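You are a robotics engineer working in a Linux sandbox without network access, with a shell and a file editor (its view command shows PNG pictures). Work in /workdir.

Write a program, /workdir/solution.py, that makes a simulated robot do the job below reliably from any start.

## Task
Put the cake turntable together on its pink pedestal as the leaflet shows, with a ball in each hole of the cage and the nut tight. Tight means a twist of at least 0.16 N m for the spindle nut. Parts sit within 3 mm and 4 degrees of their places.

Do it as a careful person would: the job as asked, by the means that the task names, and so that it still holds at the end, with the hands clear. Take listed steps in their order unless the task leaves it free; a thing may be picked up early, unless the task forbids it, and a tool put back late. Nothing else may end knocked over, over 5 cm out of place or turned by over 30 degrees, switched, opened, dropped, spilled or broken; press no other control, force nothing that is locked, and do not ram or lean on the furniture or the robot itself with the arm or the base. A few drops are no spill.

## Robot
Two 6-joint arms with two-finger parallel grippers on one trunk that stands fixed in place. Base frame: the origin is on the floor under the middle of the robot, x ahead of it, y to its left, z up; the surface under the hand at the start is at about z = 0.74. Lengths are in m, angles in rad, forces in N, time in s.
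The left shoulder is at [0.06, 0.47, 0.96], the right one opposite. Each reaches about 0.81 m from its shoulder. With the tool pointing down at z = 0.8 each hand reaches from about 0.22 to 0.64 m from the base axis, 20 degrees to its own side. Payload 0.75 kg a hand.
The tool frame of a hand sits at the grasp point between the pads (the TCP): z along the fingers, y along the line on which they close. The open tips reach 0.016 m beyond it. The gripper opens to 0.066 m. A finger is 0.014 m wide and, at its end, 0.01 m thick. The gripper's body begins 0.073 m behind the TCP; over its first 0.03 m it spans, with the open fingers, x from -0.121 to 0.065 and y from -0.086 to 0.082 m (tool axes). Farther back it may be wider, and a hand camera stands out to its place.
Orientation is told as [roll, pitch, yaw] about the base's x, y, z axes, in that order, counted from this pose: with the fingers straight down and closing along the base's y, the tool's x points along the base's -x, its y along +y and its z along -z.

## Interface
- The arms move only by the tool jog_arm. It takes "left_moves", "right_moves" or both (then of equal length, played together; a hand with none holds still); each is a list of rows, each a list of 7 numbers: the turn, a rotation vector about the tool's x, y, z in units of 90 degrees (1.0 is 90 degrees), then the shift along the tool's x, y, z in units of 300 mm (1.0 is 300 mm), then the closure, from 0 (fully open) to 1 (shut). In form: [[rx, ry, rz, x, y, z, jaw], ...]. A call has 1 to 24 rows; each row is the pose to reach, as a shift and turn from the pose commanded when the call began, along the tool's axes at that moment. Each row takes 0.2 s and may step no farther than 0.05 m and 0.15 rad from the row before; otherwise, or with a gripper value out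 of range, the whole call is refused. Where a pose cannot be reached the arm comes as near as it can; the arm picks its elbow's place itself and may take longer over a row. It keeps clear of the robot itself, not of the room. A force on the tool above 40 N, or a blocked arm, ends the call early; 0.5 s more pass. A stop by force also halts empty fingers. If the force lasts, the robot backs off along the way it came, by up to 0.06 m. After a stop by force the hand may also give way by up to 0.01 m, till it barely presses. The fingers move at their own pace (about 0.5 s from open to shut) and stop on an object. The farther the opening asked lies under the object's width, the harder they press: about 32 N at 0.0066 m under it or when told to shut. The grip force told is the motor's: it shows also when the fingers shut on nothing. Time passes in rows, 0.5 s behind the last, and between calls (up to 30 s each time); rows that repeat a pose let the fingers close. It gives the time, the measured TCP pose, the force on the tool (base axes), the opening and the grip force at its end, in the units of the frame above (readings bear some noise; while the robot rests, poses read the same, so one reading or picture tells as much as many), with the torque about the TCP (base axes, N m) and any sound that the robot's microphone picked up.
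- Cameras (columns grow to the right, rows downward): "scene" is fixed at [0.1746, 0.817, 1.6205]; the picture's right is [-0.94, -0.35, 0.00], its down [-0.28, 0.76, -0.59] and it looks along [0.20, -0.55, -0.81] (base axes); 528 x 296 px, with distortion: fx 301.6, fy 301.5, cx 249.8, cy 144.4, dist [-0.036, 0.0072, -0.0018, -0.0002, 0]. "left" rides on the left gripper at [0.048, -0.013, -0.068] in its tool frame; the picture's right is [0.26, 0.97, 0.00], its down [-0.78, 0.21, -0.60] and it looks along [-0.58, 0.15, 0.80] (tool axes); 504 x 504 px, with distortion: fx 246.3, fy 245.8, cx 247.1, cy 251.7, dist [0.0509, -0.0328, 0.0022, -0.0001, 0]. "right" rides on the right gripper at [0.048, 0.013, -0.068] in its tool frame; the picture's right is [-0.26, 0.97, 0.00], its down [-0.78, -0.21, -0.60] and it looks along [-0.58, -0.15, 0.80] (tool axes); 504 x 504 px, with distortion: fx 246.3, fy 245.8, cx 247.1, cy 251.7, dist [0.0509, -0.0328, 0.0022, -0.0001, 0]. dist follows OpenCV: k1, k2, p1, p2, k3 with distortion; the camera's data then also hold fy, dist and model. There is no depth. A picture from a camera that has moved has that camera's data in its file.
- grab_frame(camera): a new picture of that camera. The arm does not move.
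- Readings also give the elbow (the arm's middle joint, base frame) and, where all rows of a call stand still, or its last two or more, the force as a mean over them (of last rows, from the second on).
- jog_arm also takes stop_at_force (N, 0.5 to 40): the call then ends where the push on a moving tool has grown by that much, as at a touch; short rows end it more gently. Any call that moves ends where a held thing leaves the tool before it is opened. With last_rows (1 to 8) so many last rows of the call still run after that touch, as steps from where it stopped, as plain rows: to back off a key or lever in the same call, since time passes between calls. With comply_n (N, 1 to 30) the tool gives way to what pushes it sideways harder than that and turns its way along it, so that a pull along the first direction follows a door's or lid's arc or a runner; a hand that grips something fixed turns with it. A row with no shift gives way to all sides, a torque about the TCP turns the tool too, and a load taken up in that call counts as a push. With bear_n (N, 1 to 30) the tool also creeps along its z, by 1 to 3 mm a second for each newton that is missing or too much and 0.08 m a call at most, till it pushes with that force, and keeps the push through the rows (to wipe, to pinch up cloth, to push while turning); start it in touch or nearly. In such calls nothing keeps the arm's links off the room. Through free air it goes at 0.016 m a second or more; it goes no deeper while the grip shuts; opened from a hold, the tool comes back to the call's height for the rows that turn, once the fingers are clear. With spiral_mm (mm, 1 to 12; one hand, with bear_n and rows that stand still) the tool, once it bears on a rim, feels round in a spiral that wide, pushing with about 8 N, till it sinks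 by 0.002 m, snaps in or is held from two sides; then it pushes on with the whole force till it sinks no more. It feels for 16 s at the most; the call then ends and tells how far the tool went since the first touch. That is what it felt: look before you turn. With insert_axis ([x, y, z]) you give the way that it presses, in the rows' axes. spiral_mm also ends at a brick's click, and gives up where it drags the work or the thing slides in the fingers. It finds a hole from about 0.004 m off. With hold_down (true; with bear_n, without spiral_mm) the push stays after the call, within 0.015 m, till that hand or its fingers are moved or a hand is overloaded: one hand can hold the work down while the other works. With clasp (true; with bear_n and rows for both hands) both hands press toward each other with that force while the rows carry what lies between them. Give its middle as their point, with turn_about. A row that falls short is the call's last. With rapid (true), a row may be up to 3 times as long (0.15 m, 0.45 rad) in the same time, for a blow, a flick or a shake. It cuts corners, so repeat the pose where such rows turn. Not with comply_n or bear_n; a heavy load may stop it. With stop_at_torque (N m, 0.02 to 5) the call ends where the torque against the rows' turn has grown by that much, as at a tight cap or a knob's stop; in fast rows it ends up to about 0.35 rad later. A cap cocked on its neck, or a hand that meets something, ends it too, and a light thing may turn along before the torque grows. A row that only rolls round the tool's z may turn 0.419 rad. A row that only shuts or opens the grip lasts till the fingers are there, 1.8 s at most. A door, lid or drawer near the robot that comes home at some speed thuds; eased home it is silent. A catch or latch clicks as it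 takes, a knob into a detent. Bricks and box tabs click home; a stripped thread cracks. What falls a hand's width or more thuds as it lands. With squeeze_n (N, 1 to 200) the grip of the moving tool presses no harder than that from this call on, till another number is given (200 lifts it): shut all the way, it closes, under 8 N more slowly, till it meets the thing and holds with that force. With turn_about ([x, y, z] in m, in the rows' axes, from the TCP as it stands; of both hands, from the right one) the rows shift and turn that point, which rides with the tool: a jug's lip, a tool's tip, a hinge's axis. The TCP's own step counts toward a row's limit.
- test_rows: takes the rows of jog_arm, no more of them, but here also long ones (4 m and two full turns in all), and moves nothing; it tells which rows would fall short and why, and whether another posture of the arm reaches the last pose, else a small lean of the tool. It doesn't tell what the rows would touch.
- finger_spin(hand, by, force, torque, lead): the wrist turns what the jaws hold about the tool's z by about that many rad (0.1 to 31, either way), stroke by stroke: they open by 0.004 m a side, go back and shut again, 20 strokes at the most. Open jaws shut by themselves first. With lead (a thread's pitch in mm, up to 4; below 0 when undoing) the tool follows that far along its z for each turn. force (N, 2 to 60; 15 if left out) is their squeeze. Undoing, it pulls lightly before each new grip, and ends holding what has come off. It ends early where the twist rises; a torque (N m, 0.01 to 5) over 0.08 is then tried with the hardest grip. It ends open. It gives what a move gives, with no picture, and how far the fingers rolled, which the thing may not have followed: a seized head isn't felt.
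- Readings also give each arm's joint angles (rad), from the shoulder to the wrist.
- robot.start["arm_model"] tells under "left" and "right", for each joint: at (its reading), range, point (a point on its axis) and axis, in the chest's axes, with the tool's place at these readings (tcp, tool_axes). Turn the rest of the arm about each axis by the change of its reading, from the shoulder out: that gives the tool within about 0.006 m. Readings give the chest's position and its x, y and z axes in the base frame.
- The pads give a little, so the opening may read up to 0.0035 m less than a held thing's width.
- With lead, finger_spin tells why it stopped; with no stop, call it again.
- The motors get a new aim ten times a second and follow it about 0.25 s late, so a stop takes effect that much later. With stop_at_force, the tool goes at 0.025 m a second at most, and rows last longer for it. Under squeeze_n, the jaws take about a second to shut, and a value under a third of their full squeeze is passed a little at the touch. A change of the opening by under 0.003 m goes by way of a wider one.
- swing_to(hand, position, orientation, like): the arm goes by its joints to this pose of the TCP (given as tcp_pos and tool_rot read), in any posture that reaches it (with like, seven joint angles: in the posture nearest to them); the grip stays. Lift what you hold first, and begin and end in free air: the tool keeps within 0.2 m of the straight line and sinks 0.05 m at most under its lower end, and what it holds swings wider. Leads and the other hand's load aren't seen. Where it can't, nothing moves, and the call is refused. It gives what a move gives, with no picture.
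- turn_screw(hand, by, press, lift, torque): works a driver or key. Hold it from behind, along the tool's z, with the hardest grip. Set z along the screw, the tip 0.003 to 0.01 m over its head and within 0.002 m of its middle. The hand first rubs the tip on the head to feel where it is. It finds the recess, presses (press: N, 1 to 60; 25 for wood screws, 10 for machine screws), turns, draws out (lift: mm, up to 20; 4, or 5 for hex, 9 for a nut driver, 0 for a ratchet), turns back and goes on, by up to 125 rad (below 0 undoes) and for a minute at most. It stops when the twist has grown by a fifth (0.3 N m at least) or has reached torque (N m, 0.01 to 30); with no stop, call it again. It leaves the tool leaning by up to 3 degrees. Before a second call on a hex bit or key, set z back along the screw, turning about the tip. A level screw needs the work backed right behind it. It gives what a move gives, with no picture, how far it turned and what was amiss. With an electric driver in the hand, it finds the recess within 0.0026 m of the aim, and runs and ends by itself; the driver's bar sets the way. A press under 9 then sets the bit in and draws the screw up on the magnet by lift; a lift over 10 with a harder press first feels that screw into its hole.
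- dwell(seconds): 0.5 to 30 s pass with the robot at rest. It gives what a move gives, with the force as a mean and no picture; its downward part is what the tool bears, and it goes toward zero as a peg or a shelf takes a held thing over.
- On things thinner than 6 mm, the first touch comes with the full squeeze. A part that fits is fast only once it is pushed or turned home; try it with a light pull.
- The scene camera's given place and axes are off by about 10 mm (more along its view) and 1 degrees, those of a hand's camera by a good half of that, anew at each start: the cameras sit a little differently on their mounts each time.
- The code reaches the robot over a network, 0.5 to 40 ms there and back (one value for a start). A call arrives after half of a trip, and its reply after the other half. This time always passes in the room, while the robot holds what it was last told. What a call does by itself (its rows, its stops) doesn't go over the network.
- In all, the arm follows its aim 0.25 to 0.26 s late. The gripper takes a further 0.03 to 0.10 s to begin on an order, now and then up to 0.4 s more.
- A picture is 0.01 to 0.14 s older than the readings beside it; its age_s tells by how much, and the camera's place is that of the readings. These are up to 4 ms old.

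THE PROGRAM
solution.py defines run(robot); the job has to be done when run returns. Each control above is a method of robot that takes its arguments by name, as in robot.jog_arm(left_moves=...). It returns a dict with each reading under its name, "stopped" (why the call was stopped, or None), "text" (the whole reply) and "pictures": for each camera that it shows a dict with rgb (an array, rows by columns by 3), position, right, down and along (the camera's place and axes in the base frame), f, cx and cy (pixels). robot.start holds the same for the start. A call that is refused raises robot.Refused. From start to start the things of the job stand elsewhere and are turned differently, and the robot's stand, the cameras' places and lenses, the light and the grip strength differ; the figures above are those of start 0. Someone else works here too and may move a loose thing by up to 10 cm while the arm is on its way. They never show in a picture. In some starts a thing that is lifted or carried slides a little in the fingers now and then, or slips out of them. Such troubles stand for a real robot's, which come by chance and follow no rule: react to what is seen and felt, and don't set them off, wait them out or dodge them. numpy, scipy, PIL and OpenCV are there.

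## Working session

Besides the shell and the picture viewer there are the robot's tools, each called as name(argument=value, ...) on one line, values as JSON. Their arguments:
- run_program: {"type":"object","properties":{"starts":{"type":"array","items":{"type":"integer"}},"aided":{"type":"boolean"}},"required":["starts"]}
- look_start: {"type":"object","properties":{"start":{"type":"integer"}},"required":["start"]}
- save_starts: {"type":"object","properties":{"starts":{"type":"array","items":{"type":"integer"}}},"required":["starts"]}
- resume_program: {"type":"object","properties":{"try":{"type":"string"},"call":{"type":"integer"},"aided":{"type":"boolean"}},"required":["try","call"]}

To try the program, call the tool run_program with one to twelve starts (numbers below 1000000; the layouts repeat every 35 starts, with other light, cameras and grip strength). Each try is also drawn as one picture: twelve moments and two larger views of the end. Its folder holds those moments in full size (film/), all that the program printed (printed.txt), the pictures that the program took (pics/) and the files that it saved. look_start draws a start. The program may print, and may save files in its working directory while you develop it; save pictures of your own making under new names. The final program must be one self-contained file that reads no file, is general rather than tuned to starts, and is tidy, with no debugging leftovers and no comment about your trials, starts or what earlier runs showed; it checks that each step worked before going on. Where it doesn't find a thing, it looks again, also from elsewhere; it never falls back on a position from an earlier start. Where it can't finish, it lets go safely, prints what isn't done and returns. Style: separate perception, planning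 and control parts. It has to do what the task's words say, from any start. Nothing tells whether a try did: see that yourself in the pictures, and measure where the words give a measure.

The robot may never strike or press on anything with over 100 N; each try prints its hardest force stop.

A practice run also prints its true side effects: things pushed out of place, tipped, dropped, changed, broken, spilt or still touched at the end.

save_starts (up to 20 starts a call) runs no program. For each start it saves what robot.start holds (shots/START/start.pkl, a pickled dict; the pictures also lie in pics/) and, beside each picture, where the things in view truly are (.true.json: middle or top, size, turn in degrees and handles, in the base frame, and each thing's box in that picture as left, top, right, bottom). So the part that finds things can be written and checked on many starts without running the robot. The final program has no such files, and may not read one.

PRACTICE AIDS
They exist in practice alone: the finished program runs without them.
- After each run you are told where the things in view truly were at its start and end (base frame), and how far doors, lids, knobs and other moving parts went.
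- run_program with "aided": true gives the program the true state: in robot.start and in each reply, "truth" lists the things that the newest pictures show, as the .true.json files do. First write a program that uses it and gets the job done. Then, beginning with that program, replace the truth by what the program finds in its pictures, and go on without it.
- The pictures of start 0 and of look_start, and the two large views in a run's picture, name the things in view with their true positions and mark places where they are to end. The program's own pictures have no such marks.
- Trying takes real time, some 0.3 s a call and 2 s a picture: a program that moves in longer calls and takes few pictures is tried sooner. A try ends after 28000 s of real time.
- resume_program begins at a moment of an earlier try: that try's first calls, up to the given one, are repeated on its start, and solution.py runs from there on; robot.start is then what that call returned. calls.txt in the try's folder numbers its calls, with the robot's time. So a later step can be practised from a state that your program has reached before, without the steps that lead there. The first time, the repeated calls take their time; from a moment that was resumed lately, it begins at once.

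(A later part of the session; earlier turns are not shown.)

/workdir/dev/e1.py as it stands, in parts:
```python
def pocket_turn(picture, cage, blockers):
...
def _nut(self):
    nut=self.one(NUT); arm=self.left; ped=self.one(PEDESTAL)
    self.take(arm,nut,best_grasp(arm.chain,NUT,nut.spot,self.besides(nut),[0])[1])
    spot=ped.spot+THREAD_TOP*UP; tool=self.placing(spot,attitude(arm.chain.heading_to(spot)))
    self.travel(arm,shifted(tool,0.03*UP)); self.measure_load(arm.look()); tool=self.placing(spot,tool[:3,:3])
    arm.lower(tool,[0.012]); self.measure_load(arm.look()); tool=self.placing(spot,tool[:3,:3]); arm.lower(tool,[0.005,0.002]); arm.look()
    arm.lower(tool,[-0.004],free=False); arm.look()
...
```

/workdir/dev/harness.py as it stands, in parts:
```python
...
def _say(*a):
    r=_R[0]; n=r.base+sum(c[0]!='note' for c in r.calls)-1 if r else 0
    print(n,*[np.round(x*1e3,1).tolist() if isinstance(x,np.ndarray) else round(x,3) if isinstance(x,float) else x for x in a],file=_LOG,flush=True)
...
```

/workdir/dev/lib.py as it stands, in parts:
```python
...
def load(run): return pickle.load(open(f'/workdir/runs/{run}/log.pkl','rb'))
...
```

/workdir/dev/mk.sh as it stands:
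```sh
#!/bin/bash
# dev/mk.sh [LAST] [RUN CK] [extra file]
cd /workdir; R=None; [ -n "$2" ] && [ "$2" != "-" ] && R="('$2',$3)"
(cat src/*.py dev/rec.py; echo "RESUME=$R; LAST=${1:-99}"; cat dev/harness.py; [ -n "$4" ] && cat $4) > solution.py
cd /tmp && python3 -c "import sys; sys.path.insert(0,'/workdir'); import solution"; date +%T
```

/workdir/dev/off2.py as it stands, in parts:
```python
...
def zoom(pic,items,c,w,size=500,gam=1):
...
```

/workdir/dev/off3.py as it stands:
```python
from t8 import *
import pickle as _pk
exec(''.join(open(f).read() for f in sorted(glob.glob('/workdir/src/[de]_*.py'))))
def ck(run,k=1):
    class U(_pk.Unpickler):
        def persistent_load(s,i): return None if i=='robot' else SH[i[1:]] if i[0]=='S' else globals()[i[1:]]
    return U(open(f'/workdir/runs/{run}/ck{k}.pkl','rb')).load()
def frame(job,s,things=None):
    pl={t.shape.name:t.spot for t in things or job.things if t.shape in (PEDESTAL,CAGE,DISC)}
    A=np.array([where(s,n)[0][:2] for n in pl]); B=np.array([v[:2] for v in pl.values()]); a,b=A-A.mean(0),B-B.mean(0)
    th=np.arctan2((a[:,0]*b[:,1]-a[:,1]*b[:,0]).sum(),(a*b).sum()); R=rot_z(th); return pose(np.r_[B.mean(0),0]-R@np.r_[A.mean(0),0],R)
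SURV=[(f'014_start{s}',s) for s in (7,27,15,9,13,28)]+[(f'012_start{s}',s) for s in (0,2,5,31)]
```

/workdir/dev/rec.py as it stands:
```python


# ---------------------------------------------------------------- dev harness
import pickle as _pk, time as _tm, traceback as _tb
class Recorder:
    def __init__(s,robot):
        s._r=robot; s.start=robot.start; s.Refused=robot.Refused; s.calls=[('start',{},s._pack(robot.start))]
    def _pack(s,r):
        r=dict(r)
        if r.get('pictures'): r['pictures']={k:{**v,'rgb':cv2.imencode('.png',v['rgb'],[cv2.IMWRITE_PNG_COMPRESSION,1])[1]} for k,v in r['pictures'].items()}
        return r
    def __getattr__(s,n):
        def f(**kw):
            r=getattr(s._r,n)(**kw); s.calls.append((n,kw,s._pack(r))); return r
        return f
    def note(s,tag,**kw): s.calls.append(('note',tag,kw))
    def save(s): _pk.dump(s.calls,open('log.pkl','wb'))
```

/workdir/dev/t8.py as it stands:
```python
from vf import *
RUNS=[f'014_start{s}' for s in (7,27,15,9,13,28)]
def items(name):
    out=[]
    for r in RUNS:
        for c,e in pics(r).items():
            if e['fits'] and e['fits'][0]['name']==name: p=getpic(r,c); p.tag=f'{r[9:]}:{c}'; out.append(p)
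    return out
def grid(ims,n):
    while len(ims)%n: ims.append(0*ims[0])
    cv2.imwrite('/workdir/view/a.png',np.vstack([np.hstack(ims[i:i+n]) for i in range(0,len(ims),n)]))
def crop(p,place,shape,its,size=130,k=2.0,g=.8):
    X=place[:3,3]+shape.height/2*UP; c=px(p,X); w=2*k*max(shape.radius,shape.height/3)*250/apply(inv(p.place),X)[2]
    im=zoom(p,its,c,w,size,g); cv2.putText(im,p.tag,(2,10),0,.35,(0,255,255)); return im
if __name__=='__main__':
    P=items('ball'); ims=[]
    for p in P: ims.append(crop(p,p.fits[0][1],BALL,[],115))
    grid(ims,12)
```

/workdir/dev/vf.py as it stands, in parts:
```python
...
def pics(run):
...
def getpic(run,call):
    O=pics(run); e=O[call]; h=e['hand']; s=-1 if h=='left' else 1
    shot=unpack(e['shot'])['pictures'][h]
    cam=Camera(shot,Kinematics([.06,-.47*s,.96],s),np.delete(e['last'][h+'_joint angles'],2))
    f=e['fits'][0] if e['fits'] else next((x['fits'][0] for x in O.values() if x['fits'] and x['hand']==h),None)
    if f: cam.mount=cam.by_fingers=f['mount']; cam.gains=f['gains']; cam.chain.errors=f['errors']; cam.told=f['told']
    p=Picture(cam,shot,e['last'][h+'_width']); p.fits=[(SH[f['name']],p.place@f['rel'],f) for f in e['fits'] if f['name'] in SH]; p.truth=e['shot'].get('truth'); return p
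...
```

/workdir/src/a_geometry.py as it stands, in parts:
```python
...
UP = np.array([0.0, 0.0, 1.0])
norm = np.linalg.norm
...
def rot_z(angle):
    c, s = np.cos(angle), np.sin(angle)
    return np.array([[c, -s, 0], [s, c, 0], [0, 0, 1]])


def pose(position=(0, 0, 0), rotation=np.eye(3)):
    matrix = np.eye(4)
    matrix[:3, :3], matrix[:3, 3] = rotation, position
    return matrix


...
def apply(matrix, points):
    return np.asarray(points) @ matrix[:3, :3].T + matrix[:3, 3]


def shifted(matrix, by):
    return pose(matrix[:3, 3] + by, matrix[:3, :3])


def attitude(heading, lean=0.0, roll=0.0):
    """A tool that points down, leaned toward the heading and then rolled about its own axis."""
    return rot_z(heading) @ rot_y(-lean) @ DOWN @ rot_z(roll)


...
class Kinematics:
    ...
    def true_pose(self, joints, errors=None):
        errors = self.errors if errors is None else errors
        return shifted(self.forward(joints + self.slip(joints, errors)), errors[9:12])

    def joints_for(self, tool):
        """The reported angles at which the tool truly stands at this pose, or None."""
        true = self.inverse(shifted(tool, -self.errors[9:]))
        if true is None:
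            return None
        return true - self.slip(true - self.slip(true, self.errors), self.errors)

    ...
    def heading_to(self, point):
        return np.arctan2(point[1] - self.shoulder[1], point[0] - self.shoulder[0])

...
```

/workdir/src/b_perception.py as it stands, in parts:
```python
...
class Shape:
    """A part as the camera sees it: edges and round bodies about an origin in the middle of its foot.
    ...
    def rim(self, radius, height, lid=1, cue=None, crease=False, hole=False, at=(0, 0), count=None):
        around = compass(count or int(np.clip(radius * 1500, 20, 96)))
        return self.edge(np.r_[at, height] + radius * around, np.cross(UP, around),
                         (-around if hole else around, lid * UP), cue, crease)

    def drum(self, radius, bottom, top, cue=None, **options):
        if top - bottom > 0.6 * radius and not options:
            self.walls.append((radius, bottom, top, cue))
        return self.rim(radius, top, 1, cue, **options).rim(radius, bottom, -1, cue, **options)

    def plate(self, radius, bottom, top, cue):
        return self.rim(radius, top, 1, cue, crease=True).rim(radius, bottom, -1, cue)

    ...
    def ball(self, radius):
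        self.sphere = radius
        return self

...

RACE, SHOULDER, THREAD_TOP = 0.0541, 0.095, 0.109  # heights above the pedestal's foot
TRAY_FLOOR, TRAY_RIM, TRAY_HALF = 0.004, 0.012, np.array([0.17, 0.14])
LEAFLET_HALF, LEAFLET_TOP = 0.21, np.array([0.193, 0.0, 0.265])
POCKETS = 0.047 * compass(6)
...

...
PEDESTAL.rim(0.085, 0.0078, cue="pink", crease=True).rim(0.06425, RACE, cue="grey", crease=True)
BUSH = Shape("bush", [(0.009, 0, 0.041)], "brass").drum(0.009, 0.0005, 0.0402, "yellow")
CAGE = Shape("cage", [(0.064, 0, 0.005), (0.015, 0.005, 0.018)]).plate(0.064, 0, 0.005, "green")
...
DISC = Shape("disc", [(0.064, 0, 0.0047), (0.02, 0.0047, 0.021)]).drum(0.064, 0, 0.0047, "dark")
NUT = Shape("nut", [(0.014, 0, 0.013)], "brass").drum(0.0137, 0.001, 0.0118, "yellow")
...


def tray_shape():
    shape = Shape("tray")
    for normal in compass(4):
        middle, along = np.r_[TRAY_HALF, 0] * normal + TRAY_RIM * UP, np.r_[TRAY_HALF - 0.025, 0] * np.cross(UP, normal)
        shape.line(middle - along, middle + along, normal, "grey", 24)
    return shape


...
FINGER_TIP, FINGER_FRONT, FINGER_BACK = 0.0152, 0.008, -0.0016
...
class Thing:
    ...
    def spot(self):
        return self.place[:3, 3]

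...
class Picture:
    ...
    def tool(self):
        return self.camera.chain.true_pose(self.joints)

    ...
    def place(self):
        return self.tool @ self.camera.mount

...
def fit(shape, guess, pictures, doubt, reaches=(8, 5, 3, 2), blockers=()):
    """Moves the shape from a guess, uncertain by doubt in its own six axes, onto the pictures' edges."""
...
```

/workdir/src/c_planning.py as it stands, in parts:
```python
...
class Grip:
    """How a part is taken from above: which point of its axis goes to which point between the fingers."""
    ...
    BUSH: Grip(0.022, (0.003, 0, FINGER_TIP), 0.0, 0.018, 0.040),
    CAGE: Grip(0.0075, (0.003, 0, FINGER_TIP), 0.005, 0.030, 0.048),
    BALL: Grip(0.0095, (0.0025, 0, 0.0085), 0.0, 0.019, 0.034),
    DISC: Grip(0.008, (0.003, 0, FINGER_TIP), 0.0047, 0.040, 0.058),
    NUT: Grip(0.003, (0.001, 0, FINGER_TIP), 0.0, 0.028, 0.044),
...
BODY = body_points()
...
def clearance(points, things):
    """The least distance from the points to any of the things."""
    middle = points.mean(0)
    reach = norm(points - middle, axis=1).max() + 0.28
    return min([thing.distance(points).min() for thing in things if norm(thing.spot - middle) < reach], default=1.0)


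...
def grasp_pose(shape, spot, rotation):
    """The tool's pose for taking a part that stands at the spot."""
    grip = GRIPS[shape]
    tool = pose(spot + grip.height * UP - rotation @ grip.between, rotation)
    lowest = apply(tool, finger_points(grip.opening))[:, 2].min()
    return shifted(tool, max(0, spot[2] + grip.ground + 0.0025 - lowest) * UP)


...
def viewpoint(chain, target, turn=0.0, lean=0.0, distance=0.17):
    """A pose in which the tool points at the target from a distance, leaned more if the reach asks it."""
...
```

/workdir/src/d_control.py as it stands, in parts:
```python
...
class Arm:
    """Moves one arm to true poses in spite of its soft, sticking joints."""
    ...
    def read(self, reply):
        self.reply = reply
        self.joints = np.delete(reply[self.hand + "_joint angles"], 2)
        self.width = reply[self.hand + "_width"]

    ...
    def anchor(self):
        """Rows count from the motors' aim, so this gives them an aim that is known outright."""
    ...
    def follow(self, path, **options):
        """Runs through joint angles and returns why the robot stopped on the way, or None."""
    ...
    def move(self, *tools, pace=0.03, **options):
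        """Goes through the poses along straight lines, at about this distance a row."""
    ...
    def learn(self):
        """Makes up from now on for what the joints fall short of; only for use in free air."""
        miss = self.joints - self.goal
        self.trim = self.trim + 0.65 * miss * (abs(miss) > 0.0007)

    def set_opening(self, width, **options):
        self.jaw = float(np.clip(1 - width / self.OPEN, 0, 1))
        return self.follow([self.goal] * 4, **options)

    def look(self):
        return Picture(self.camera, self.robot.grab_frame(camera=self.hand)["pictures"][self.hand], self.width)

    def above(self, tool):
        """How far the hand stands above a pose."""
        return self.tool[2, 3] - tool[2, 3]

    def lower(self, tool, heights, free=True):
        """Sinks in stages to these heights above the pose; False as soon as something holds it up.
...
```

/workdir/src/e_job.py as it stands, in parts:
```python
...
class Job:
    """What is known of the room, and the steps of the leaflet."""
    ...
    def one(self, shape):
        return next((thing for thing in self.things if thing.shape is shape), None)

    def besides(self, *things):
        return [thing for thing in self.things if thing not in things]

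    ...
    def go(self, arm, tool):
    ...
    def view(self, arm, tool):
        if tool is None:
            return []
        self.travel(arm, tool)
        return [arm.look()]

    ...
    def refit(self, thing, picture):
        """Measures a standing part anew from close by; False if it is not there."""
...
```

View /workdir/view/a.png

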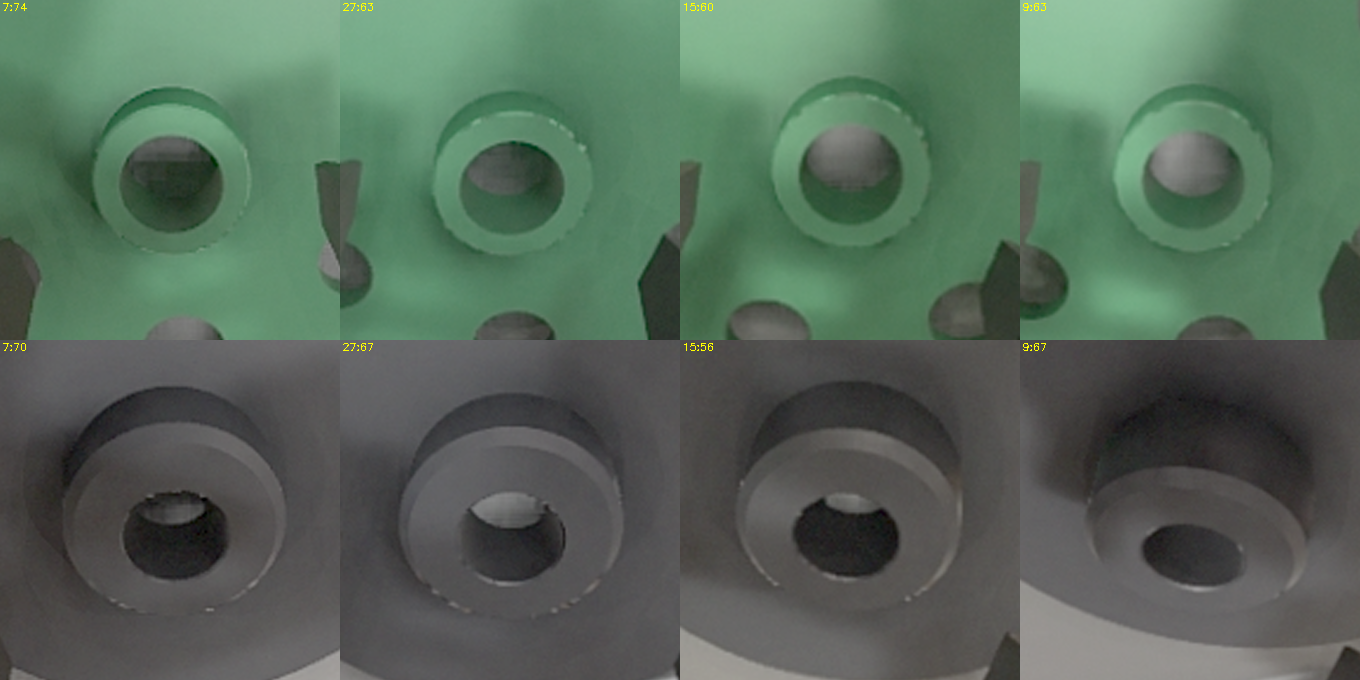

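```bash
cd /workdir/dev;  export OMP_NUM_THREADS=1 OPENBLAS_NUM_THREADS=1; cat > t16.py <<'E'
from off3 import *
exec(open('e1.py').read().split('def _ball')[0])
def multi(name,sh,parts):
    res={k:[] for k in parts}
    for run,s in SURV[:6]:
        job=ck(run); t=next(t for t in job.things if t.shape is sh)
        close=[getpic(run,c) for c,e in pics(run).items() if e['fits'] and e['fits'][0]['name']==name]
        P=close+[p for p in job.pictures if norm(p.place[:3,3]-t.spot)<.3 and p.camera.chain.sign==close[0].camera.chain.sign]
        g=pose(np.r_[t.spot[:2],.744],rot_z(pocket_turn(close[0],t,[])))
        for k,mk in parts.items():
            f=fit(mk,g,P if 'plate' in k or 'pock' in k else close,[.003,.003,.004,1e-4,1e-4,.05 if 'pock' in k else 1e-4],(6,4,3,2,2)); res[k].append('%.1f(%.2f)'%((f.place[2,3]-.744)*1e3,f.share))
    for k in parts: print(name,k,*res[k])
S=lambda:Shape('x')
def pk(r,h,lid=1):
    s=S()
    for a in POCKETS: s.rim(r,h,lid,hole=True,at=a[:2],cue='green',crease=False)
    return s
multi('cage',CAGE,{'plate 0-5':S().drum(.064,0,.005,'green'),'plate 3-8':S().drum(.064,.003,.008,'green'),'plate 5-8':S().drum(.064,.005,.008,'green'),'plate 0-8':S().drum(.0635,.0,.008,'green'),
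 'pock top8':pk(.01025,.008),'pock bot0':pk(.01025,.0,-1),'bore9.75 18':S().rim(.00975,.018,hole=True,crease=True),'bore9.5':S().rim(.0095,.018,hole=True,crease=True),'hub15':S().rim(.015,.018,crease=True)})
multi('disc',DISC,{'plate 0-5':S().drum(.064,0,.005,'dark'),'plate 0-6':S().drum(.064,0,.006,'dark'),'bore9.5':S().rim(.0095,.021,hole=True,crease=True),'bore9.3':S().rim(.0093,.021,hole=True,crease=True)})
ims=[]
for r,c in(('012_start0',84),('015_start0',115),('015_start0',111)):
    p=getpic(r,c); ims.append(zoom(p,[],(260,170) if c!=84 else (400,110),200 if c!=84 else 160,450,.7))
grid(ims,3)
E
python3 t16.py
```

```text
cage plate 0-5 2.5(0.93) 2.9(0.99) 3.0(0.74) 0.8(0.96) 3.8(0.94) 2.3(0.78)
cage plate 3-8 -0.5(0.94) -0.1(0.99) 0.0(0.73) -2.2(0.95) 0.8(0.93) -0.6(0.79)
cage plate 5-8 -0.5(0.93) -0.1(0.99) 0.0(0.73) -2.2(0.96) 0.8(0.94) -0.7(0.76)
cage plate 0-8 0.6(0.90) 0.9(0.99) 1.1(0.72) -1.0(0.96) 1.9(0.90) 0.2(0.82)
cage pock top8 0.4(0.95) 0.5(0.98) 0.6(0.72) -1.6(0.89) 1.3(0.89) 1.3(0.86)
cage pock bot0 3.5(0.58) 0.7(0.78) 7.1(0.78) 5.1(0.73) 3.8(0.56) 0.4(0.66)
cage bore9.75 18 -2.8(1.00) -1.9(0.97) -2.1(0.93) -5.2(1.00) -1.2(0.95) -3.4(0.82)
cage bore9.5 -0.5(1.00) -0.0(1.00) 0.3(1.00) -2.7(1.00) 1.0(1.00) -1.5(0.93)
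cage hub15 -4.2(0.86) -4.2(0.70) -4.9(0.84) -6.9(0.95) -3.4(0.84) -4.1(0.77)
disc plate 0-5 -0.4(0.98) 0.6(0.97) 0.3(0.99) -0.5(0.94) 1.7(0.93) 1.1(0.87)
disc plate 0-6 -1.4(0.96) -0.4(0.96) -0.7(0.99) -1.5(0.93) 0.7(0.93) 0.1(0.88)
disc bore9.5 -1.1(0.93) -0.7(0.90) -1.1(0.95) -1.0(0.82) 1.3(0.97) 1.0(0.88)
disc bore9.3 0.2(0.95) 0.5(0.82) -0.2(0.82) -0.9(0.85) 2.3(0.93) 2.6(0.82)
```

View /workdir/view/a.png

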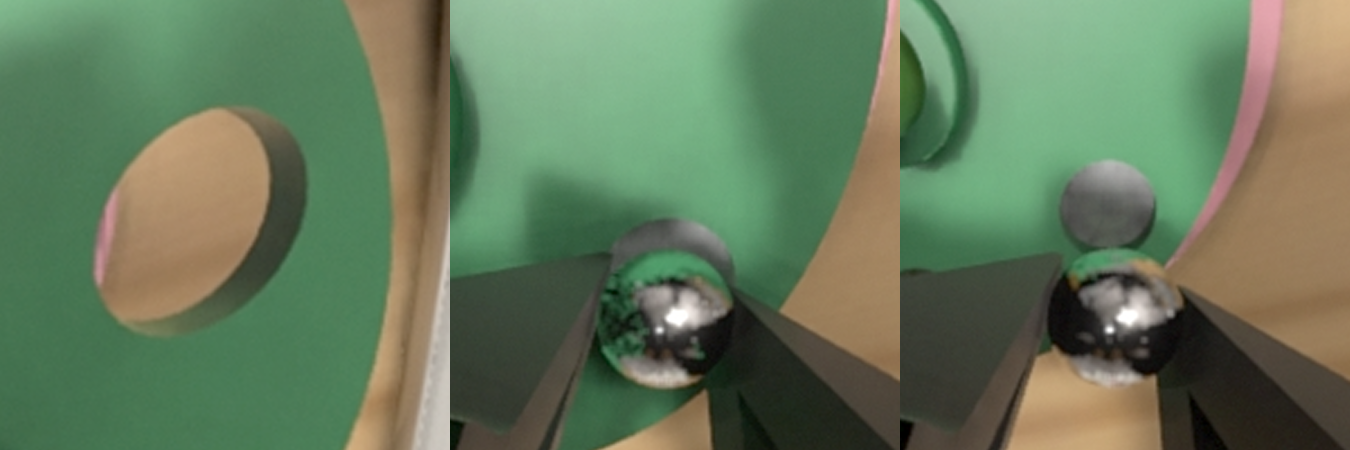

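```bash
cd /workdir && python3 - <<'E'
def rep(a,b):
    global s
    assert s.count(a)==1,a
    s=s.replace(a,b)
p='src/b_perception.py'; s=open(p).read()
a=s.index('PEDESTAL = Shape('); b=s.index('def tray_shape')
s=s[:a]+'''PEDESTAL = Shape("pedestal", [(0.085, 0, 0.0078), (0.0645, 0.047, RACE), (0.005, RACE, THREAD_TOP)])
PEDESTAL.rim(0.085, 0.0078, cue="pink", crease=True).rim(0.06425, RACE, cue="grey", crease=True)
BUSH = Shape("bush", [(0.009, 0, 0.041)], "brass").drum(0.009, 0.0005, 0.0402, "yellow")
CAGE = Shape("cage", [(0.064, 0.003, CAGE_PLATE), (0.0147, 0, 0.018)]).plate(0.064, 0.003, CAGE_PLATE, "green")
CAGE.bore(0.0095, 0.018)
BALL = Shape("ball", [(0.0095, 0, 0.019)], "glint").ball(0.0095)
DISC = Shape("disc", [(0.064, 0, 0.0053), (0.02, 0.0053, 0.021)]).drum(0.064, 0, 0.0053, "dark").bore(0.0094, 0.021)
NUT = Shape("nut", [(0.014, 0, 0.0115), (0.0122, 0.0115, 0.013)], "brass").drum(0.0137, 0.001, 0.0114, "yellow")
NUT.bore(0.0042, 0.013)
PLATTER = Shape("platter", [(0.026, 0, 0.025), (0.11, 0.025, 0.039)]).rim(0.11, 0.039, cue="white", crease=True)


'''+s[b:]
rep("RACE, SHOULDER, THREAD_TOP = 0.0541, 0.095, 0.109  # heights above the pedestal's foot\n","RACE, SHOULDER, THREAD_TOP = 0.0543, 0.095, 0.109  # heights above the pedestal's foot\nCAGE_PLATE = 0.008\n")
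rep('''    def plate(self''','''    def bore(self, radius, height):
        return self.rim(radius, height, crease=True, hole=True)

    def plate(self''')
open(p,'w').write(s)
p='src/c_planning.py'; s=open(p).read()
rep("CAGE: Grip(0.0075, (0.003, 0, FINGER_TIP), 0.005, 0.030, 0.048)","CAGE: Grip(0.0095, (0.003, 0, FINGER_TIP), CAGE_PLATE, 0.0295, 0.048)")
rep("DISC: Grip(0.008, (0.003, 0, FINGER_TIP), 0.0047,","DISC: Grip(0.008, (0.003, 0, FINGER_TIP), 0.0053,")
rep("grip.ground + 0.0025 - lowest","grip.ground + 0.0015 - lowest")
open(p,'w').write(s)
E
cat > dev/e3.py <<'E'
def _spin(self):
    arm=self.left
    for k in range(4):
        r=self.robot.finger_spin(hand='left',by=25,force=15,torque=0.25,lead=1.25); arm.read(r)
        print([l for l in r['text'].split('\n') if not l.startswith(('left_','right_','chest'))],r['stopped'],[k for k in r if not k.startswith(('left_','right_','chest'))]); print((arm.tool[:3,3]*1e3).round(1),arm.tool[:2,2].round(3),arm.joints.round(2),arm.width); arm.look()
Job.steps=lambda s:[None]*11+[lambda:_spin(s)]
E
dev/mk.sh 99 016_start0 11 dev/e3.py
```

```text
12:07:22
```

resume_program(try="016_start0", call=353)

```text
start 0: the program ran to its end; ended at 664 s after 8 calls; force stops 1, the hardest at 50 N; side effects: none; picture: runs/017_start0/film.png
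truly, at the start (base frame, m): turntable pedestal middle [0.339, 0.259, 0.794], turned 121.0 degrees; brass bush middle [0.279, 0.496, 0.761], turned -35.0 degrees; ball cage middle [0.38, 0.01, 0.753], turned -90.0 degrees; steel ball middle [0.403, -0.073, 0.753], turned -52.0 degrees; steel ball middle [0.54, 0.161, 0.749], turned -116.0 degrees; steel ball middle [0.445, 0.112, 0.749], turned 119.0 degrees; steel ball middle [0.425, -0.061, 0.753], turned -113.0 degrees; steel ball middle [0.57, -0.13, 0.753], turned -156.0 degrees; steel ball middle [0.386, -0.168, 0.753], turned -80.0 degrees; bearing disc middle [0.54, 0.01, 0.754], turned -90.0 degrees; turntable platter middle [0.505, 0.565, 0.789], turned -90.0 degrees; spindle nut middle [0.338, 0.494, 0.75], turned -76.0 degrees; bearing tray middle [0.46, -0.045, 0.746], turned -90.0 degrees; turntable leaflet middle [0.742, 0.26, 0.873], turned -90.0 degrees
truly, at the end (base frame, m): turntable pedestal middle [0.339, 0.258, 0.794], turned 121.0 degrees; brass bush middle [0.339, 0.259, 0.816], turned -83.0 degrees; ball cage middle [0.339, 0.258, 0.804], turned -81.0 degrees; bearing disc middle [0.339, 0.259, 0.824], turned -49.0 degrees; turntable platter middle [0.505, 0.565, 0.789], turned -90.0 degrees; spindle nut middle [0.338, 0.494, 0.75], turned -76.0 degrees; bearing tray middle [0.46, -0.045, 0.746], turned -90.0 degrees; platter tray middle [0.46, 0.565, 0.772], turned -90.0 degrees; turntable leaflet middle [0.742, 0.26, 0.873], turned -90.0 degrees
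ck 11 353; ['time: 657.7', 'stops so far: 1, the hardest at 50 N', 'fingers rolled: 0.0', 'strokes: 0', 'stopped: the jaws are shut, and hold nothing'] the jaws are shut, and hold nothing ['stopped', 'text', 'time', 'stops so far', 'fingers rolled', 'strokes', 'pictures']
[343.2 260.7 880.5] [0.004 0.008] [0.63 0.14 2.02 0.05 0.99 0.01] 0.0001
['time: 659.8', 'stops so far: 1, the hardest at 50 N', 'fingers rolled: 0.0', 'strokes: 0', 'stopped: the jaws are shut, and hold nothing'] the jaws are shut, and hold nothing ['stopped', 'text', 'time', 'stops so far', 'fingers rolled', 'strokes', 'pictures']
[343.2 260.8 880.2] [0.004 0.009] [0.63 0.14 2.02 0.05 0.99 0.01] 0.0001
['time: 661.9', 'stops so far: 1, the hardest at 50 N', 'fingers rolled: 0.0', 'strokes: 0', 'stopped: the jaws are shut, and hold nothing'] the jaws are shut, and hold nothing ['stopped', 'text', 'time', 'stops so far', 'fingers rolled', 'strokes', 'pictures']
[342.6 261.2 879.7] [0.002 0.01 ] [0.63 0.14 2.02 0.05 0.99 0.01] 0.0001
['time: 663.9', 'stops so far: 1, the hardest at 50 N', 'fingers rolled: 0.0', 'strokes: 0', 'stopped: the jaws are shut, and hold nothing'] the jaws are shut, and hold nothing ['stopped', 'text', 'time', 'stops so far', 'fingers rolled', 'strokes', 'pictures']
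[342.6 261.2 879.7] [0.002 0.01 ] [0.63 0.14 2.02 0.05 0.99 0.01] 0.0001
end 361
```

```bash
cd /workdir; paste <(cut -c1-60 runs/016_start0/calls.txt) <(cut -c1-100 runs/017_start0/calls.txt) | awk 'NR<3 || NR%40==0 || NR>333' ; grep -i stop runs/017_start0/calls.txt | head
```

```text
1 1.1 s swing_to	1 1.1 s swing_to
2 1.8 s swing_to	2 1.8 s swing_to
40 97.6 s jog_arm	40 97.6 s jog_arm
80 180.7 s jog_arm	80 180.7 s jog_arm
120 248.0 s grab_frame	120 248.0 s grab_frame
160 320.9 s grab_frame	160 320.9 s grab_frame
200 393.0 s jog_arm	200 392.8 s jog_arm
240 473.6 s jog_arm	240 473.6 s jog_arm
280 546.5 s jog_arm	280 546.4 s jog_arm
320 612.4 s jog_arm	320 611.9 s jog_arm
334 630.5 s jog_arm	334 629.5 s jog_arm
335 632.2 s jog_arm	335 631.2 s jog_arm
336 632.2 s grab_frame	336 631.3 s grab_frame
337 636.1 s jog_arm	337 635.1 s jog_arm
338 636.1 s grab_frame	338 635.1 s grab_frame
339 637.9 s jog_arm	339 637.0 s jog_arm
340 638.0 s grab_frame	340 637.0 s grab_frame
341 639.8 s jog_arm	341 638.8 s jog_arm
342 641.5 s jog_arm	342 640.6 s jog_arm
343 642.9 s jog_arm	343 642.0 s jog_arm
344 644.6 s jog_arm	344 643.7 s jog_arm
345 648.4 s jog_arm	345 647.5 s jog_arm
346 648.4 s grab_frame	346 647.5 s grab_frame
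347 650.2 s jog_arm	347 649.3 s jog_arm
348 650.2 s grab_frame	348 649.4 s grab_frame
349 652.0 s jog_arm	349 651.2 s jog_arm
350 653.4 s jog_arm	350 652.5 s jog_arm
351 653.4 s grab_frame	351 652.5 s grab_frame
352 655.1 s jog_arm	352 654.3 s jog_arm
353 655.2 s grab_frame	353 654.3 s grab_frame
	354 657.7 s finger_spin
	355 657.7 s grab_frame
	356 659.8 s finger_spin
	357 659.8 s grab_frame
	358 661.9 s finger_spin
	359 661.9 s grab_frame
	360 663.9 s finger_spin
	361 664.0 s grab_frame
```

View /workdir/runs/017_start0/film.png

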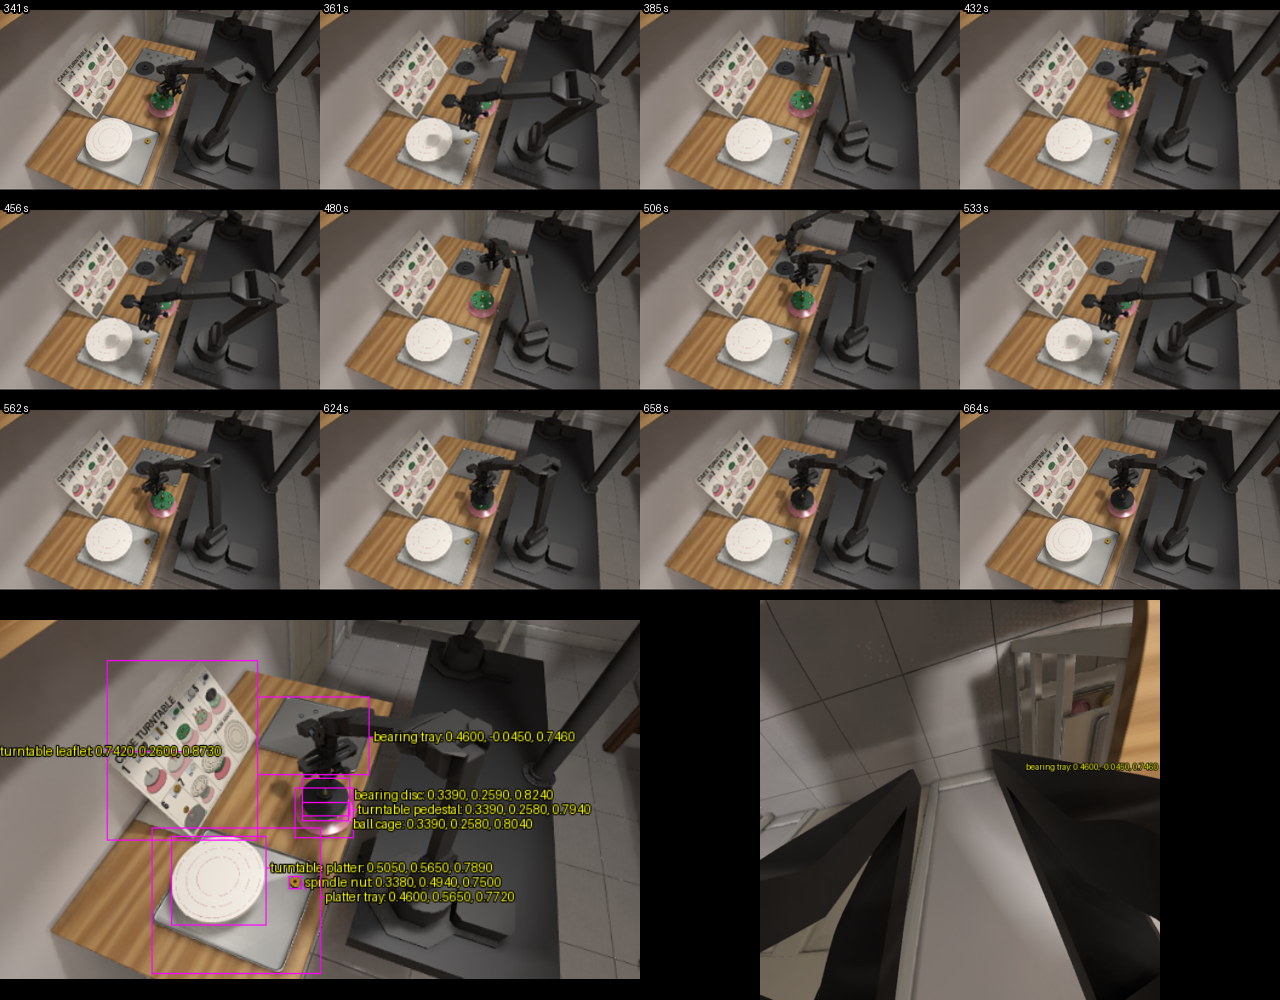

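```bash
cd /workdir
(cat dev/e1.py; cat <<'E'
def _spin(self):
    arm=self.left; arm.read(self.robot.start); nut=self.load[1]; self.load=None; self.things.append(nut); arm.anchor(); arm.set_opening(.044); _nut(self)
    for k in range(4):
        r=self.robot.finger_spin(hand='left',by=25,force=15,torque=0.25,lead=1.25); arm.read(r)
        print([l for l in r['text'].split('\n') if not l.startswith(('left_','right_','chest'))]); print((arm.tool[:3,3]*1e3).round(1),arm.tool[:2,2].round(3),arm.joints.round(2),arm.width); arm.look()
Job.steps=lambda s:[None]*11+[lambda:_spin(s)]
E
) > dev/e3.py; dev/mk.sh 99 016_start0 11 dev/e3.py
```

```text
12:13:36
```

resume_program(try="016_start0", call=353)

```text
start 0: the program ran to its end; ended at 919 s after 27 calls; force stops 0; side effects: tt race is still touched; picture: runs/018_start0/film.png
truly, at the start (base frame, m): turntable pedestal middle [0.339, 0.259, 0.794], turned 121.0 degrees; brass bush middle [0.279, 0.496, 0.761], turned -35.0 degrees; ball cage middle [0.38, 0.01, 0.753], turned -90.0 degrees; steel ball middle [0.403, -0.073, 0.753], turned -52.0 degrees; steel ball middle [0.54, 0.161, 0.749], turned -116.0 degrees; steel ball middle [0.445, 0.112, 0.749], turned 119.0 degrees; steel ball middle [0.425, -0.061, 0.753], turned -113.0 degrees; steel ball middle [0.57, -0.13, 0.753], turned -156.0 degrees; steel ball middle [0.386, -0.168, 0.753], turned -80.0 degrees; bearing disc middle [0.54, 0.01, 0.754], turned -90.0 degrees; turntable platter middle [0.505, 0.565, 0.789], turned -90.0 degrees; spindle nut middle [0.338, 0.494, 0.75], turned -76.0 degrees; bearing tray middle [0.46, -0.045, 0.746], turned -90.0 degrees; turntable leaflet middle [0.742, 0.26, 0.873], turned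 -90.0 degrees
truly, at the end (base frame, m): turntable pedestal middle [0.339, 0.258, 0.794], turned 121.0 degrees; brass bush middle [0.339, 0.258, 0.816], turned -86.0 degrees; ball cage middle [0.339, 0.258, 0.804], turned -88.0 degrees; bearing disc middle [0.339, 0.257, 0.824], turned -67.0 degrees; turntable platter middle [0.505, 0.565, 0.789], turned -90.0 degrees; spindle nut middle [0.339, 0.258, 0.85], turned 33.0 degrees; bearing tray middle [0.46, -0.045, 0.746], turned -90.0 degrees; platter tray middle [0.46, 0.565, 0.772], turned -90.0 degrees; turntable leaflet middle [0.742, 0.26, 0.873], turned -90.0 degrees
ck 11 353; ['time: 743.2', 'stops so far: 1, the hardest at 50 N', 'fingers rolled: 4.451', 'strokes: 4']
[342.9 258.2 852.3] [-0.033  0.027] [ 0.63  0.22  2.02  0.06  0.95 -2.58] 0.066
['time: 818.6', 'stops so far: 1, the hardest at 50 N', 'fingers rolled: 0.855', 'strokes: 3']
[350.5 265.  837.2] [-0.024  0.051] [ 0.62  0.26  2.02  0.02  0.91 -3.06] 0.0649
['time: 888.5', 'stops so far: 1, the hardest at 50 N', 'fingers rolled: 0.052', 'strokes: 3']
[343.8 254.1 839.3] [-0.031  0.052] [ 0.65  0.27  2.01  0.03  0.93 -3.06] 0.0654
['time: 918.5', 'stops so far: 1, the hardest at 50 N', 'fingers rolled: 0.052', 'strokes: 3', 'stopped: the arm has no room for the strokes']
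[346.1 260.8 839.2] [-0.043  0.06 ] [ 0.63  0.27  2.    0.03  0.94 -1.92] 0.0397
end 380
```

```bash
cd /workdir
python3 - <<'E'
p='src/d_control.py'; s=open(p).read()
s=s.replace('''    def look(self):''','''    def roll(self, angle, pace=0.4, **options):
        """Turns the last joint alone to an angle."""
        turn = angle - self.goal[5]
        shares = np.linspace(0, 1, int(abs(turn) / pace) + 2)[1:]
        rows = [[0, 0, float(self.chain.sign * turn * share / (np.pi / 2)), 0, 0, 0, self.jaw] for share in shares]
        self.read(self.robot.jog_arm(**{self.hand + "_moves": rows}, **options))
        self.goal, self.aim = (joints + turn * np.eye(6)[5] for joints in (self.goal, self.aim))
        return self.reply["stopped"]

    def look(self):''')
open(p,'w').write(s)
E
(cat dev/e1.py; cat <<'E'
def _spin(self):
    arm=self.left; arm.read(self.robot.start); nut=self.load[1]; self.load=None; self.things.append(nut); arm.anchor(); arm.set_opening(.044); _nut(self)
    def st(tag,r=None): _say(tag,arm.tool[:3,3],'roll %.3f lag %.3f w %.1f'%(arm.joints[5],arm.joints[5]-arm.aim[5],arm.width*1e3),arm.reply['left_ft_torque'],arm.reply['left_wrist_force'],r or '')
    t0=arm.tool; st('start'); turned=0
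    for k in range(14):
        a=arm.goal[5]; r=arm.roll(-2.7,stop_at_torque=0.1); st('turned',r); turned+=a-arm.joints[5]
        if r: break
        arm.set_opening(.038); st('open'); arm.roll(2.7)
        g=arm.chain.true_pose(arm.goal); arm.move(shifted(g,-UP*(a+2.7)/2/np.pi*.00125),pace=.004); st('back')
        p=arm.look(); f=fit(NUT,pose(apply(arm.tool,[0,0,.0182])),[p],[.002,.002,.003,.01,.01,1e-4]); arm.set_opening(0); st('shut')
    print(arm.reply['text'][-400:])
    self.robot.dwell(seconds=1); arm.goal=arm.aim=arm.joints
    for k in range(25):
        arm.roll(arm.goal[5]-.05); st('step')
        if abs(arm.reply['left_ft_torque'][2])>.45: break
Job.steps=lambda s:[None]*11+[lambda:_spin(s)]
E
) > dev/e3.py; dev/mk.sh 99 016_start0 11 dev/e3.py
```

```text
12:20:45
```

resume_program(try="016_start0", call=353)

```text
start 0: the program ran to its end; ended at 774 s after 75 calls; force stops 0; side effects: tt nut is still touched; picture: runs/019_start0/film.png
truly, at the start (base frame, m): turntable pedestal middle [0.339, 0.259, 0.794], turned 121.0 degrees; brass bush middle [0.279, 0.496, 0.761], turned -35.0 degrees; ball cage middle [0.38, 0.01, 0.753], turned -90.0 degrees; steel ball middle [0.403, -0.073, 0.753], turned -52.0 degrees; steel ball middle [0.54, 0.161, 0.749], turned -116.0 degrees; steel ball middle [0.445, 0.112, 0.749], turned 119.0 degrees; steel ball middle [0.425, -0.061, 0.753], turned -113.0 degrees; steel ball middle [0.57, -0.13, 0.753], turned -156.0 degrees; steel ball middle [0.386, -0.168, 0.753], turned -80.0 degrees; bearing disc middle [0.54, 0.01, 0.754], turned -90.0 degrees; turntable platter middle [0.505, 0.565, 0.789], turned -90.0 degrees; spindle nut middle [0.338, 0.494, 0.75], turned -76.0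 degrees; bearing tray middle [0.46, -0.045, 0.746], turned -90.0 degrees; turntable leaflet middle [0.742, 0.26, 0.873], turned -90.0 degrees
truly, at the end (base frame, m): turntable pedestal middle [0.339, 0.258, 0.794], turned 121.0 degrees; ball cage middle [0.339, 0.258, 0.804], turned -81.0 degrees; bearing disc middle [0.339, 0.259, 0.824], turned -49.0 degrees; turntable platter middle [0.505, 0.565, 0.789], turned -90.0 degrees; spindle nut middle [0.339, 0.258, 0.844], turned -138.0 degrees; bearing tray middle [0.46, -0.045, 0.746], turned -90.0 degrees; platter tray middle [0.46, 0.565, 0.772], turned -90.0 degrees; turntable leaflet middle [0.742, 0.26, 0.873], turned -90.0 degrees
ck 11 353; gles: [-0.148, -0.26, 0.0, 2.218, 0.049, 1.229, -0.072]
right_elbow: [0.04, -0.4677, 1.2684]
left joints allow a turn about the tool's z of: [1.92, -4.014]
chest position: [0.0, 0.0, 0.96]
chest axes: [[1.0, 0.0, 0.0], [0.0, 1.0, 0.0], [0.0, 0.0, 1.0]]
stops so far: 1, the hardest at 50 N
stopped in row 11 (left hand): the torque grew by the amount asked; the commanded pose is now the measured one
end 428
```

```bash
cd /workdir; awk '$1>=368' runs/019_start0/dev.txt | grep -v -E "jaw|move \[|open|back" | cut -c1-140 | head -52
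```

```text
372 start [344.2, 260.3, 862.0] roll 0.009 lag -0.004 w 26.3 [0.15, 0.29, 0.01] [0.4, -0.1, 4.8] 
373 turned [343.4, 260.6, 861.0] roll -2.688 lag 0.010 w 26.3 [0.08, 0.15, 0.07] [-0.3, 0.4, 4.4] 
377   fit nut [344.3, 261.0, 844.6] moved [0.2, -0.1, 1.8] tilt [1.4, -0.6] 0.479 23
378 shut [344.6, 260.6, 860.9] roll 2.700 lag -0.002 w 26.4 [0.04, 0.22, 0.02] [1.8, -0.9, 3.7] 
379 turned [344.4, 260.6, 859.7] roll -2.688 lag 0.010 w 26.5 [0.23, 0.1, -0.08] [1.9, -1.6, -0.8] 
383   fit nut [344.2, 261.2, 843.3] moved [2.2, -0.1, 2.2] tilt [2.1, -1.6] 0.479 23
384 shut [343.6, 260.9, 859.8] roll 2.702 lag -0.000 w 27.1 [-0.14, -0.15, 0.07] [-3.1, 2.8, 2.2] 
385 turned [343.9, 260.2, 859.0] roll -2.691 lag 0.007 w 27.1 [0.26, 0.13, -0.04] [-1.9, 0.6, 3.4] 
389   fit nut [344.1, 261.1, 843.1] moved [1.1, 0.1, 2.7] tilt [1.7, -1.0] 0.5 24
390 shut [343.7, 260.3, 858.6] roll 2.698 lag -0.004 w 26.9 [0.16, 0.32, 0.04] [3.8, -2.4, 3.4] 
391 turned [344.0, 261.0, 857.6] roll -2.697 lag 0.001 w 26.8 [0.28, 0.08, -0.07] [-2.1, 0.9, 2.5] 
395   fit nut [344.5, 261.4, 841.6] moved [1.1, 0.6, 2.2] tilt [2.8, -0.0] 0.438 21
396 shut [344.1, 260.5, 857.6] roll 2.704 lag 0.002 w 26.2 [0.11, 0.25, -0.02] [-1.1, 0.6, 4.9] 
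397 turned [343.9, 260.7, 856.8] roll -2.683 lag 0.015 w 26.6 [0.17, 0.08, -0.02] [0.7, 0.2, 0.0] 
401   fit nut [344.4, 260.8, 840.9] moved [1.2, -0.5, 2.3] tilt [1.0, -0.3] 0.542 26
402 shut [343.7, 260.8, 856.8] roll 2.700 lag -0.002 w 26.9 [0.01, 0.15, 0.02] [-1.0, 1.7, 5.5] 
403 turned [343.4, 261.0, 855.6] roll -2.695 lag 0.003 w 27.0 [0.13, -0.03, -0.07] [1.6, -2.1, 1.3] 
407   fit nut [343.4, 261.2, 838.6] moved [0.9, -0.3, 1.9] tilt [-0.9, -1.6] 0.542 26
408 shut [344.2, 260.4, 855.3] roll 2.700 lag -0.002 w 27.1 [-0.04, 0.08, 0.02] [-4.0, 2.9, 6.8] 
409 turned [343.7, 260.8, 854.2] roll -2.686 lag 0.012 w 27.1 [-0.18, -0.18, 0.13] [-0.9, 1.0, -0.2] 
413   fit nut [342.6, 261.7, 836.6] moved [-0.4, 0.7, 0.6] tilt [0.3, -0.7] 0.604 29
414 shut [343.7, 260.8, 854.2] roll 2.698 lag -0.004 w 26.1 [-0.06, 0.07, 0.02] [-1.6, 2.2, 4.2] 
415 turned [343.6, 260.4, 854.2] roll -1.018 lag 1.680 w 26.7 [-0.18, -0.2, -0.06] [-2.4, 2.5, -2.1] stopped in row 11 (left hand): the torq
417 step [343.6, 260.4, 854.2] roll -1.019 lag 0.049 w 26.4 [0.2, -0.14, 0.23] [5.2, -4.0, 0.5] 
418 step [343.8, 259.9, 854.1] roll -1.051 lag 0.067 w 26.6 [0.22, -0.01, 0.43] [4.1, -3.3, 0.4] 
419 step [343.6, 260.9, 853.7] roll -1.110 lag 0.058 w 27.0 [0.1, -0.21, 0.39] [0.2, -1.3, 0.5] 
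420 step [343.6, 260.9, 853.7] roll -1.171 lag 0.047 w 27.1 [0.09, -0.24, 0.4] [0.7, -1.6, 1.4] 
421 step [343.6, 260.9, 853.7] roll -1.222 lag 0.046 w 27.1 [0.04, -0.27, 0.3] [-1.8, 0.9, 0.5] 
422 step [343.6, 260.9, 853.7] roll -1.279 lag 0.039 w 27.1 [-0.05, -0.36, 0.26] [0.2, -3.0, -1.2] 
423 step [343.6, 260.9, 853.7] roll -1.335 lag 0.033 w 27.2 [-0.07, -0.33, 0.19] [0.3, -0.9, -1.8] 
424 step [343.6, 260.9, 853.7] roll -1.391 lag 0.027 w 26.7 [0.08, -0.13, 0.15] [-1.9, -1.0, 0.4] 
425 step [343.5, 260.8, 853.7] roll -1.435 lag 0.033 w 26.6 [0.07, -0.19, 0.2] [2.6, -2.0, 1.4] 
426 step [343.9, 261.3, 853.7] roll -1.471 lag 0.047 w 26.5 [0.19, -0.01, 0.29] [4.0, -3.3, 3.9] 
427 step [343.9, 261.3, 853.7] roll -1.511 lag 0.057 w 26.5 [0.07, -0.2, 0.42] [2.9, -3.1, 0.8] 
428 step [344.1, 261.7, 853.7] roll -1.555 lag 0.063 w 26.7 [0.13, -0.2, 0.48] [0.6, -2.5, 0.8] 
428 cpu 1.171
```

```bash
cd /workdir
cat > dev/e4.py <<'E'
def rim_pose(spot,bearing,dip,depth,rise=0):
    u=rot_z(bearing)[:,0]; z=u*np.cos(dip)-UP*np.sin(dip); y=UP*np.cos(dip)+u*np.sin(dip)
    return pose(spot+(0.032+rise)*UP-0.11*u+(depth-FINGER_TIP)*z,np.c_[np.cross(y,z),y,z])
def _pl(self):
    arm=self.left; arm.read(self.robot.start); nut=self.load[1]; self.load=None; self.things.append(nut); arm.anchor(); arm.set_opening(.05)
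    pl=self.one(PLATTER); ped=self.one(PEDESTAL)
    p=self.view(arm,viewpoint(arm.chain,pl.spot+.039*UP,0,0,.16))[0]; self.refit(pl,p)
    b=arm.chain.heading_to(pl.spot)-1.1; tool=rim_pose(pl.spot,b,.4,.028); _say(arm.chain.joints_for(tool),clearance(apply(tool,BODY),self.besides(pl)))
    back=shifted(tool,-.05*rot_z(b)[:,0]); high=shifted(back,.12*UP)
    j=arm.chain.joints_for(high); arm.move(shifted(arm.tool,.05*UP)); arm.follow([arm.goal+(j-arm.goal)*s for s in np.linspace(0,1,48)[1:]]); arm.look()
    arm.lower(back,[.04,.01,0]); arm.look(); arm.move(tool,pace=.008); arm.look(); arm.set_opening(0); arm.look()
    for rise,dip in((.02,.3),(.04,.15),(.07,0)):
        arm.move(rim_pose(pl.spot,b,dip,.028,rise),pace=.006); arm.look(); _say((arm.joints-arm.goal),arm.reply['left_wrist_force'])
    arm.learn(); arm.move(rim_pose(pl.spot,b,0,.028,.1),pace=.006); arm.look(); _say((arm.joints-arm.goal))
    self.right.look(); self.robot.grab_frame(camera='scene')
    b2=arm.chain.heading_to(ped.spot)-1.2; t2=rim_pose(ped.spot+.13*UP,b2,0,.028); _say(arm.chain.joints_for(t2))
    arm.move(t2,pace=.02); arm.look(); arm.lower(t2,[-.01,-.02]); arm.look()
    self.go(self.right,pose([.34,-.1,.9],attitude(np.pi/2,.6))); self.right.look()
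Job.steps=lambda s:[None]*11+[lambda:_pl(s)]
E
dev/mk.sh 99 016_start0 11 dev/e4.py
```

```text
12:27:04
```

resume_program(try="016_start0", call=353)

```text
start 0: the program ran to its end; ended at 705 s after 33 calls; force stops 0; side effects: tt platter is still touched; picture: runs/020_start0/film.png
truly, at the start (base frame, m): turntable pedestal middle [0.339, 0.259, 0.794], turned 121.0 degrees; brass bush middle [0.279, 0.496, 0.761], turned -35.0 degrees; ball cage middle [0.38, 0.01, 0.753], turned -90.0 degrees; steel ball middle [0.403, -0.073, 0.753], turned -52.0 degrees; steel ball middle [0.54, 0.161, 0.749], turned -116.0 degrees; steel ball middle [0.445, 0.112, 0.749], turned 119.0 degrees; steel ball middle [0.425, -0.061, 0.753], turned -113.0 degrees; steel ball middle [0.57, -0.13, 0.753], turned -156.0 degrees; steel ball middle [0.386, -0.168, 0.753], turned -80.0 degrees; bearing disc middle [0.54, 0.01, 0.754], turned -90.0 degrees; turntable platter middle [0.505, 0.565, 0.789], turned -90.0 degrees; spindle nut middle [0.338, 0.494, 0.75], turned -76.0 degrees; bearing tray middle [0.46, -0.045, 0.746], turned -90.0 degrees; turntable leaflet middle [0.742, 0.26, 0.873], turned -90.0 degrees
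truly, at the end (base frame, m): turntable pedestal middle [0.303, 0.186, 0.794], turned 113.0 degrees; ball cage middle [0.303, 0.186, 0.804], turned -97.0 degrees; steel ball middle [0.309, 0.232, 0.804], turned -149.0 degrees; steel ball middle [0.34, 0.157, 0.804], turned 161.0 degrees; steel ball middle [0.296, 0.139, 0.804], turned 70.0 degrees; bearing disc middle [0.303, 0.186, 0.824], turned -78.0 degrees; turntable platter middle [0.391, 0.279, 0.849], turned -123.0 degrees; spindle nut middle [0.333, 0.498, 0.75], turned -74.0 degrees; bearing tray middle [0.46, -0.045, 0.746], turned -90.0 degrees; platter tray middle [0.454, 0.572, 0.772], turned -89.0 degrees; turntable leaflet middle [0.742, 0.26, 0.873], turned -90.0 degrees
ck 11 353; end 386
```

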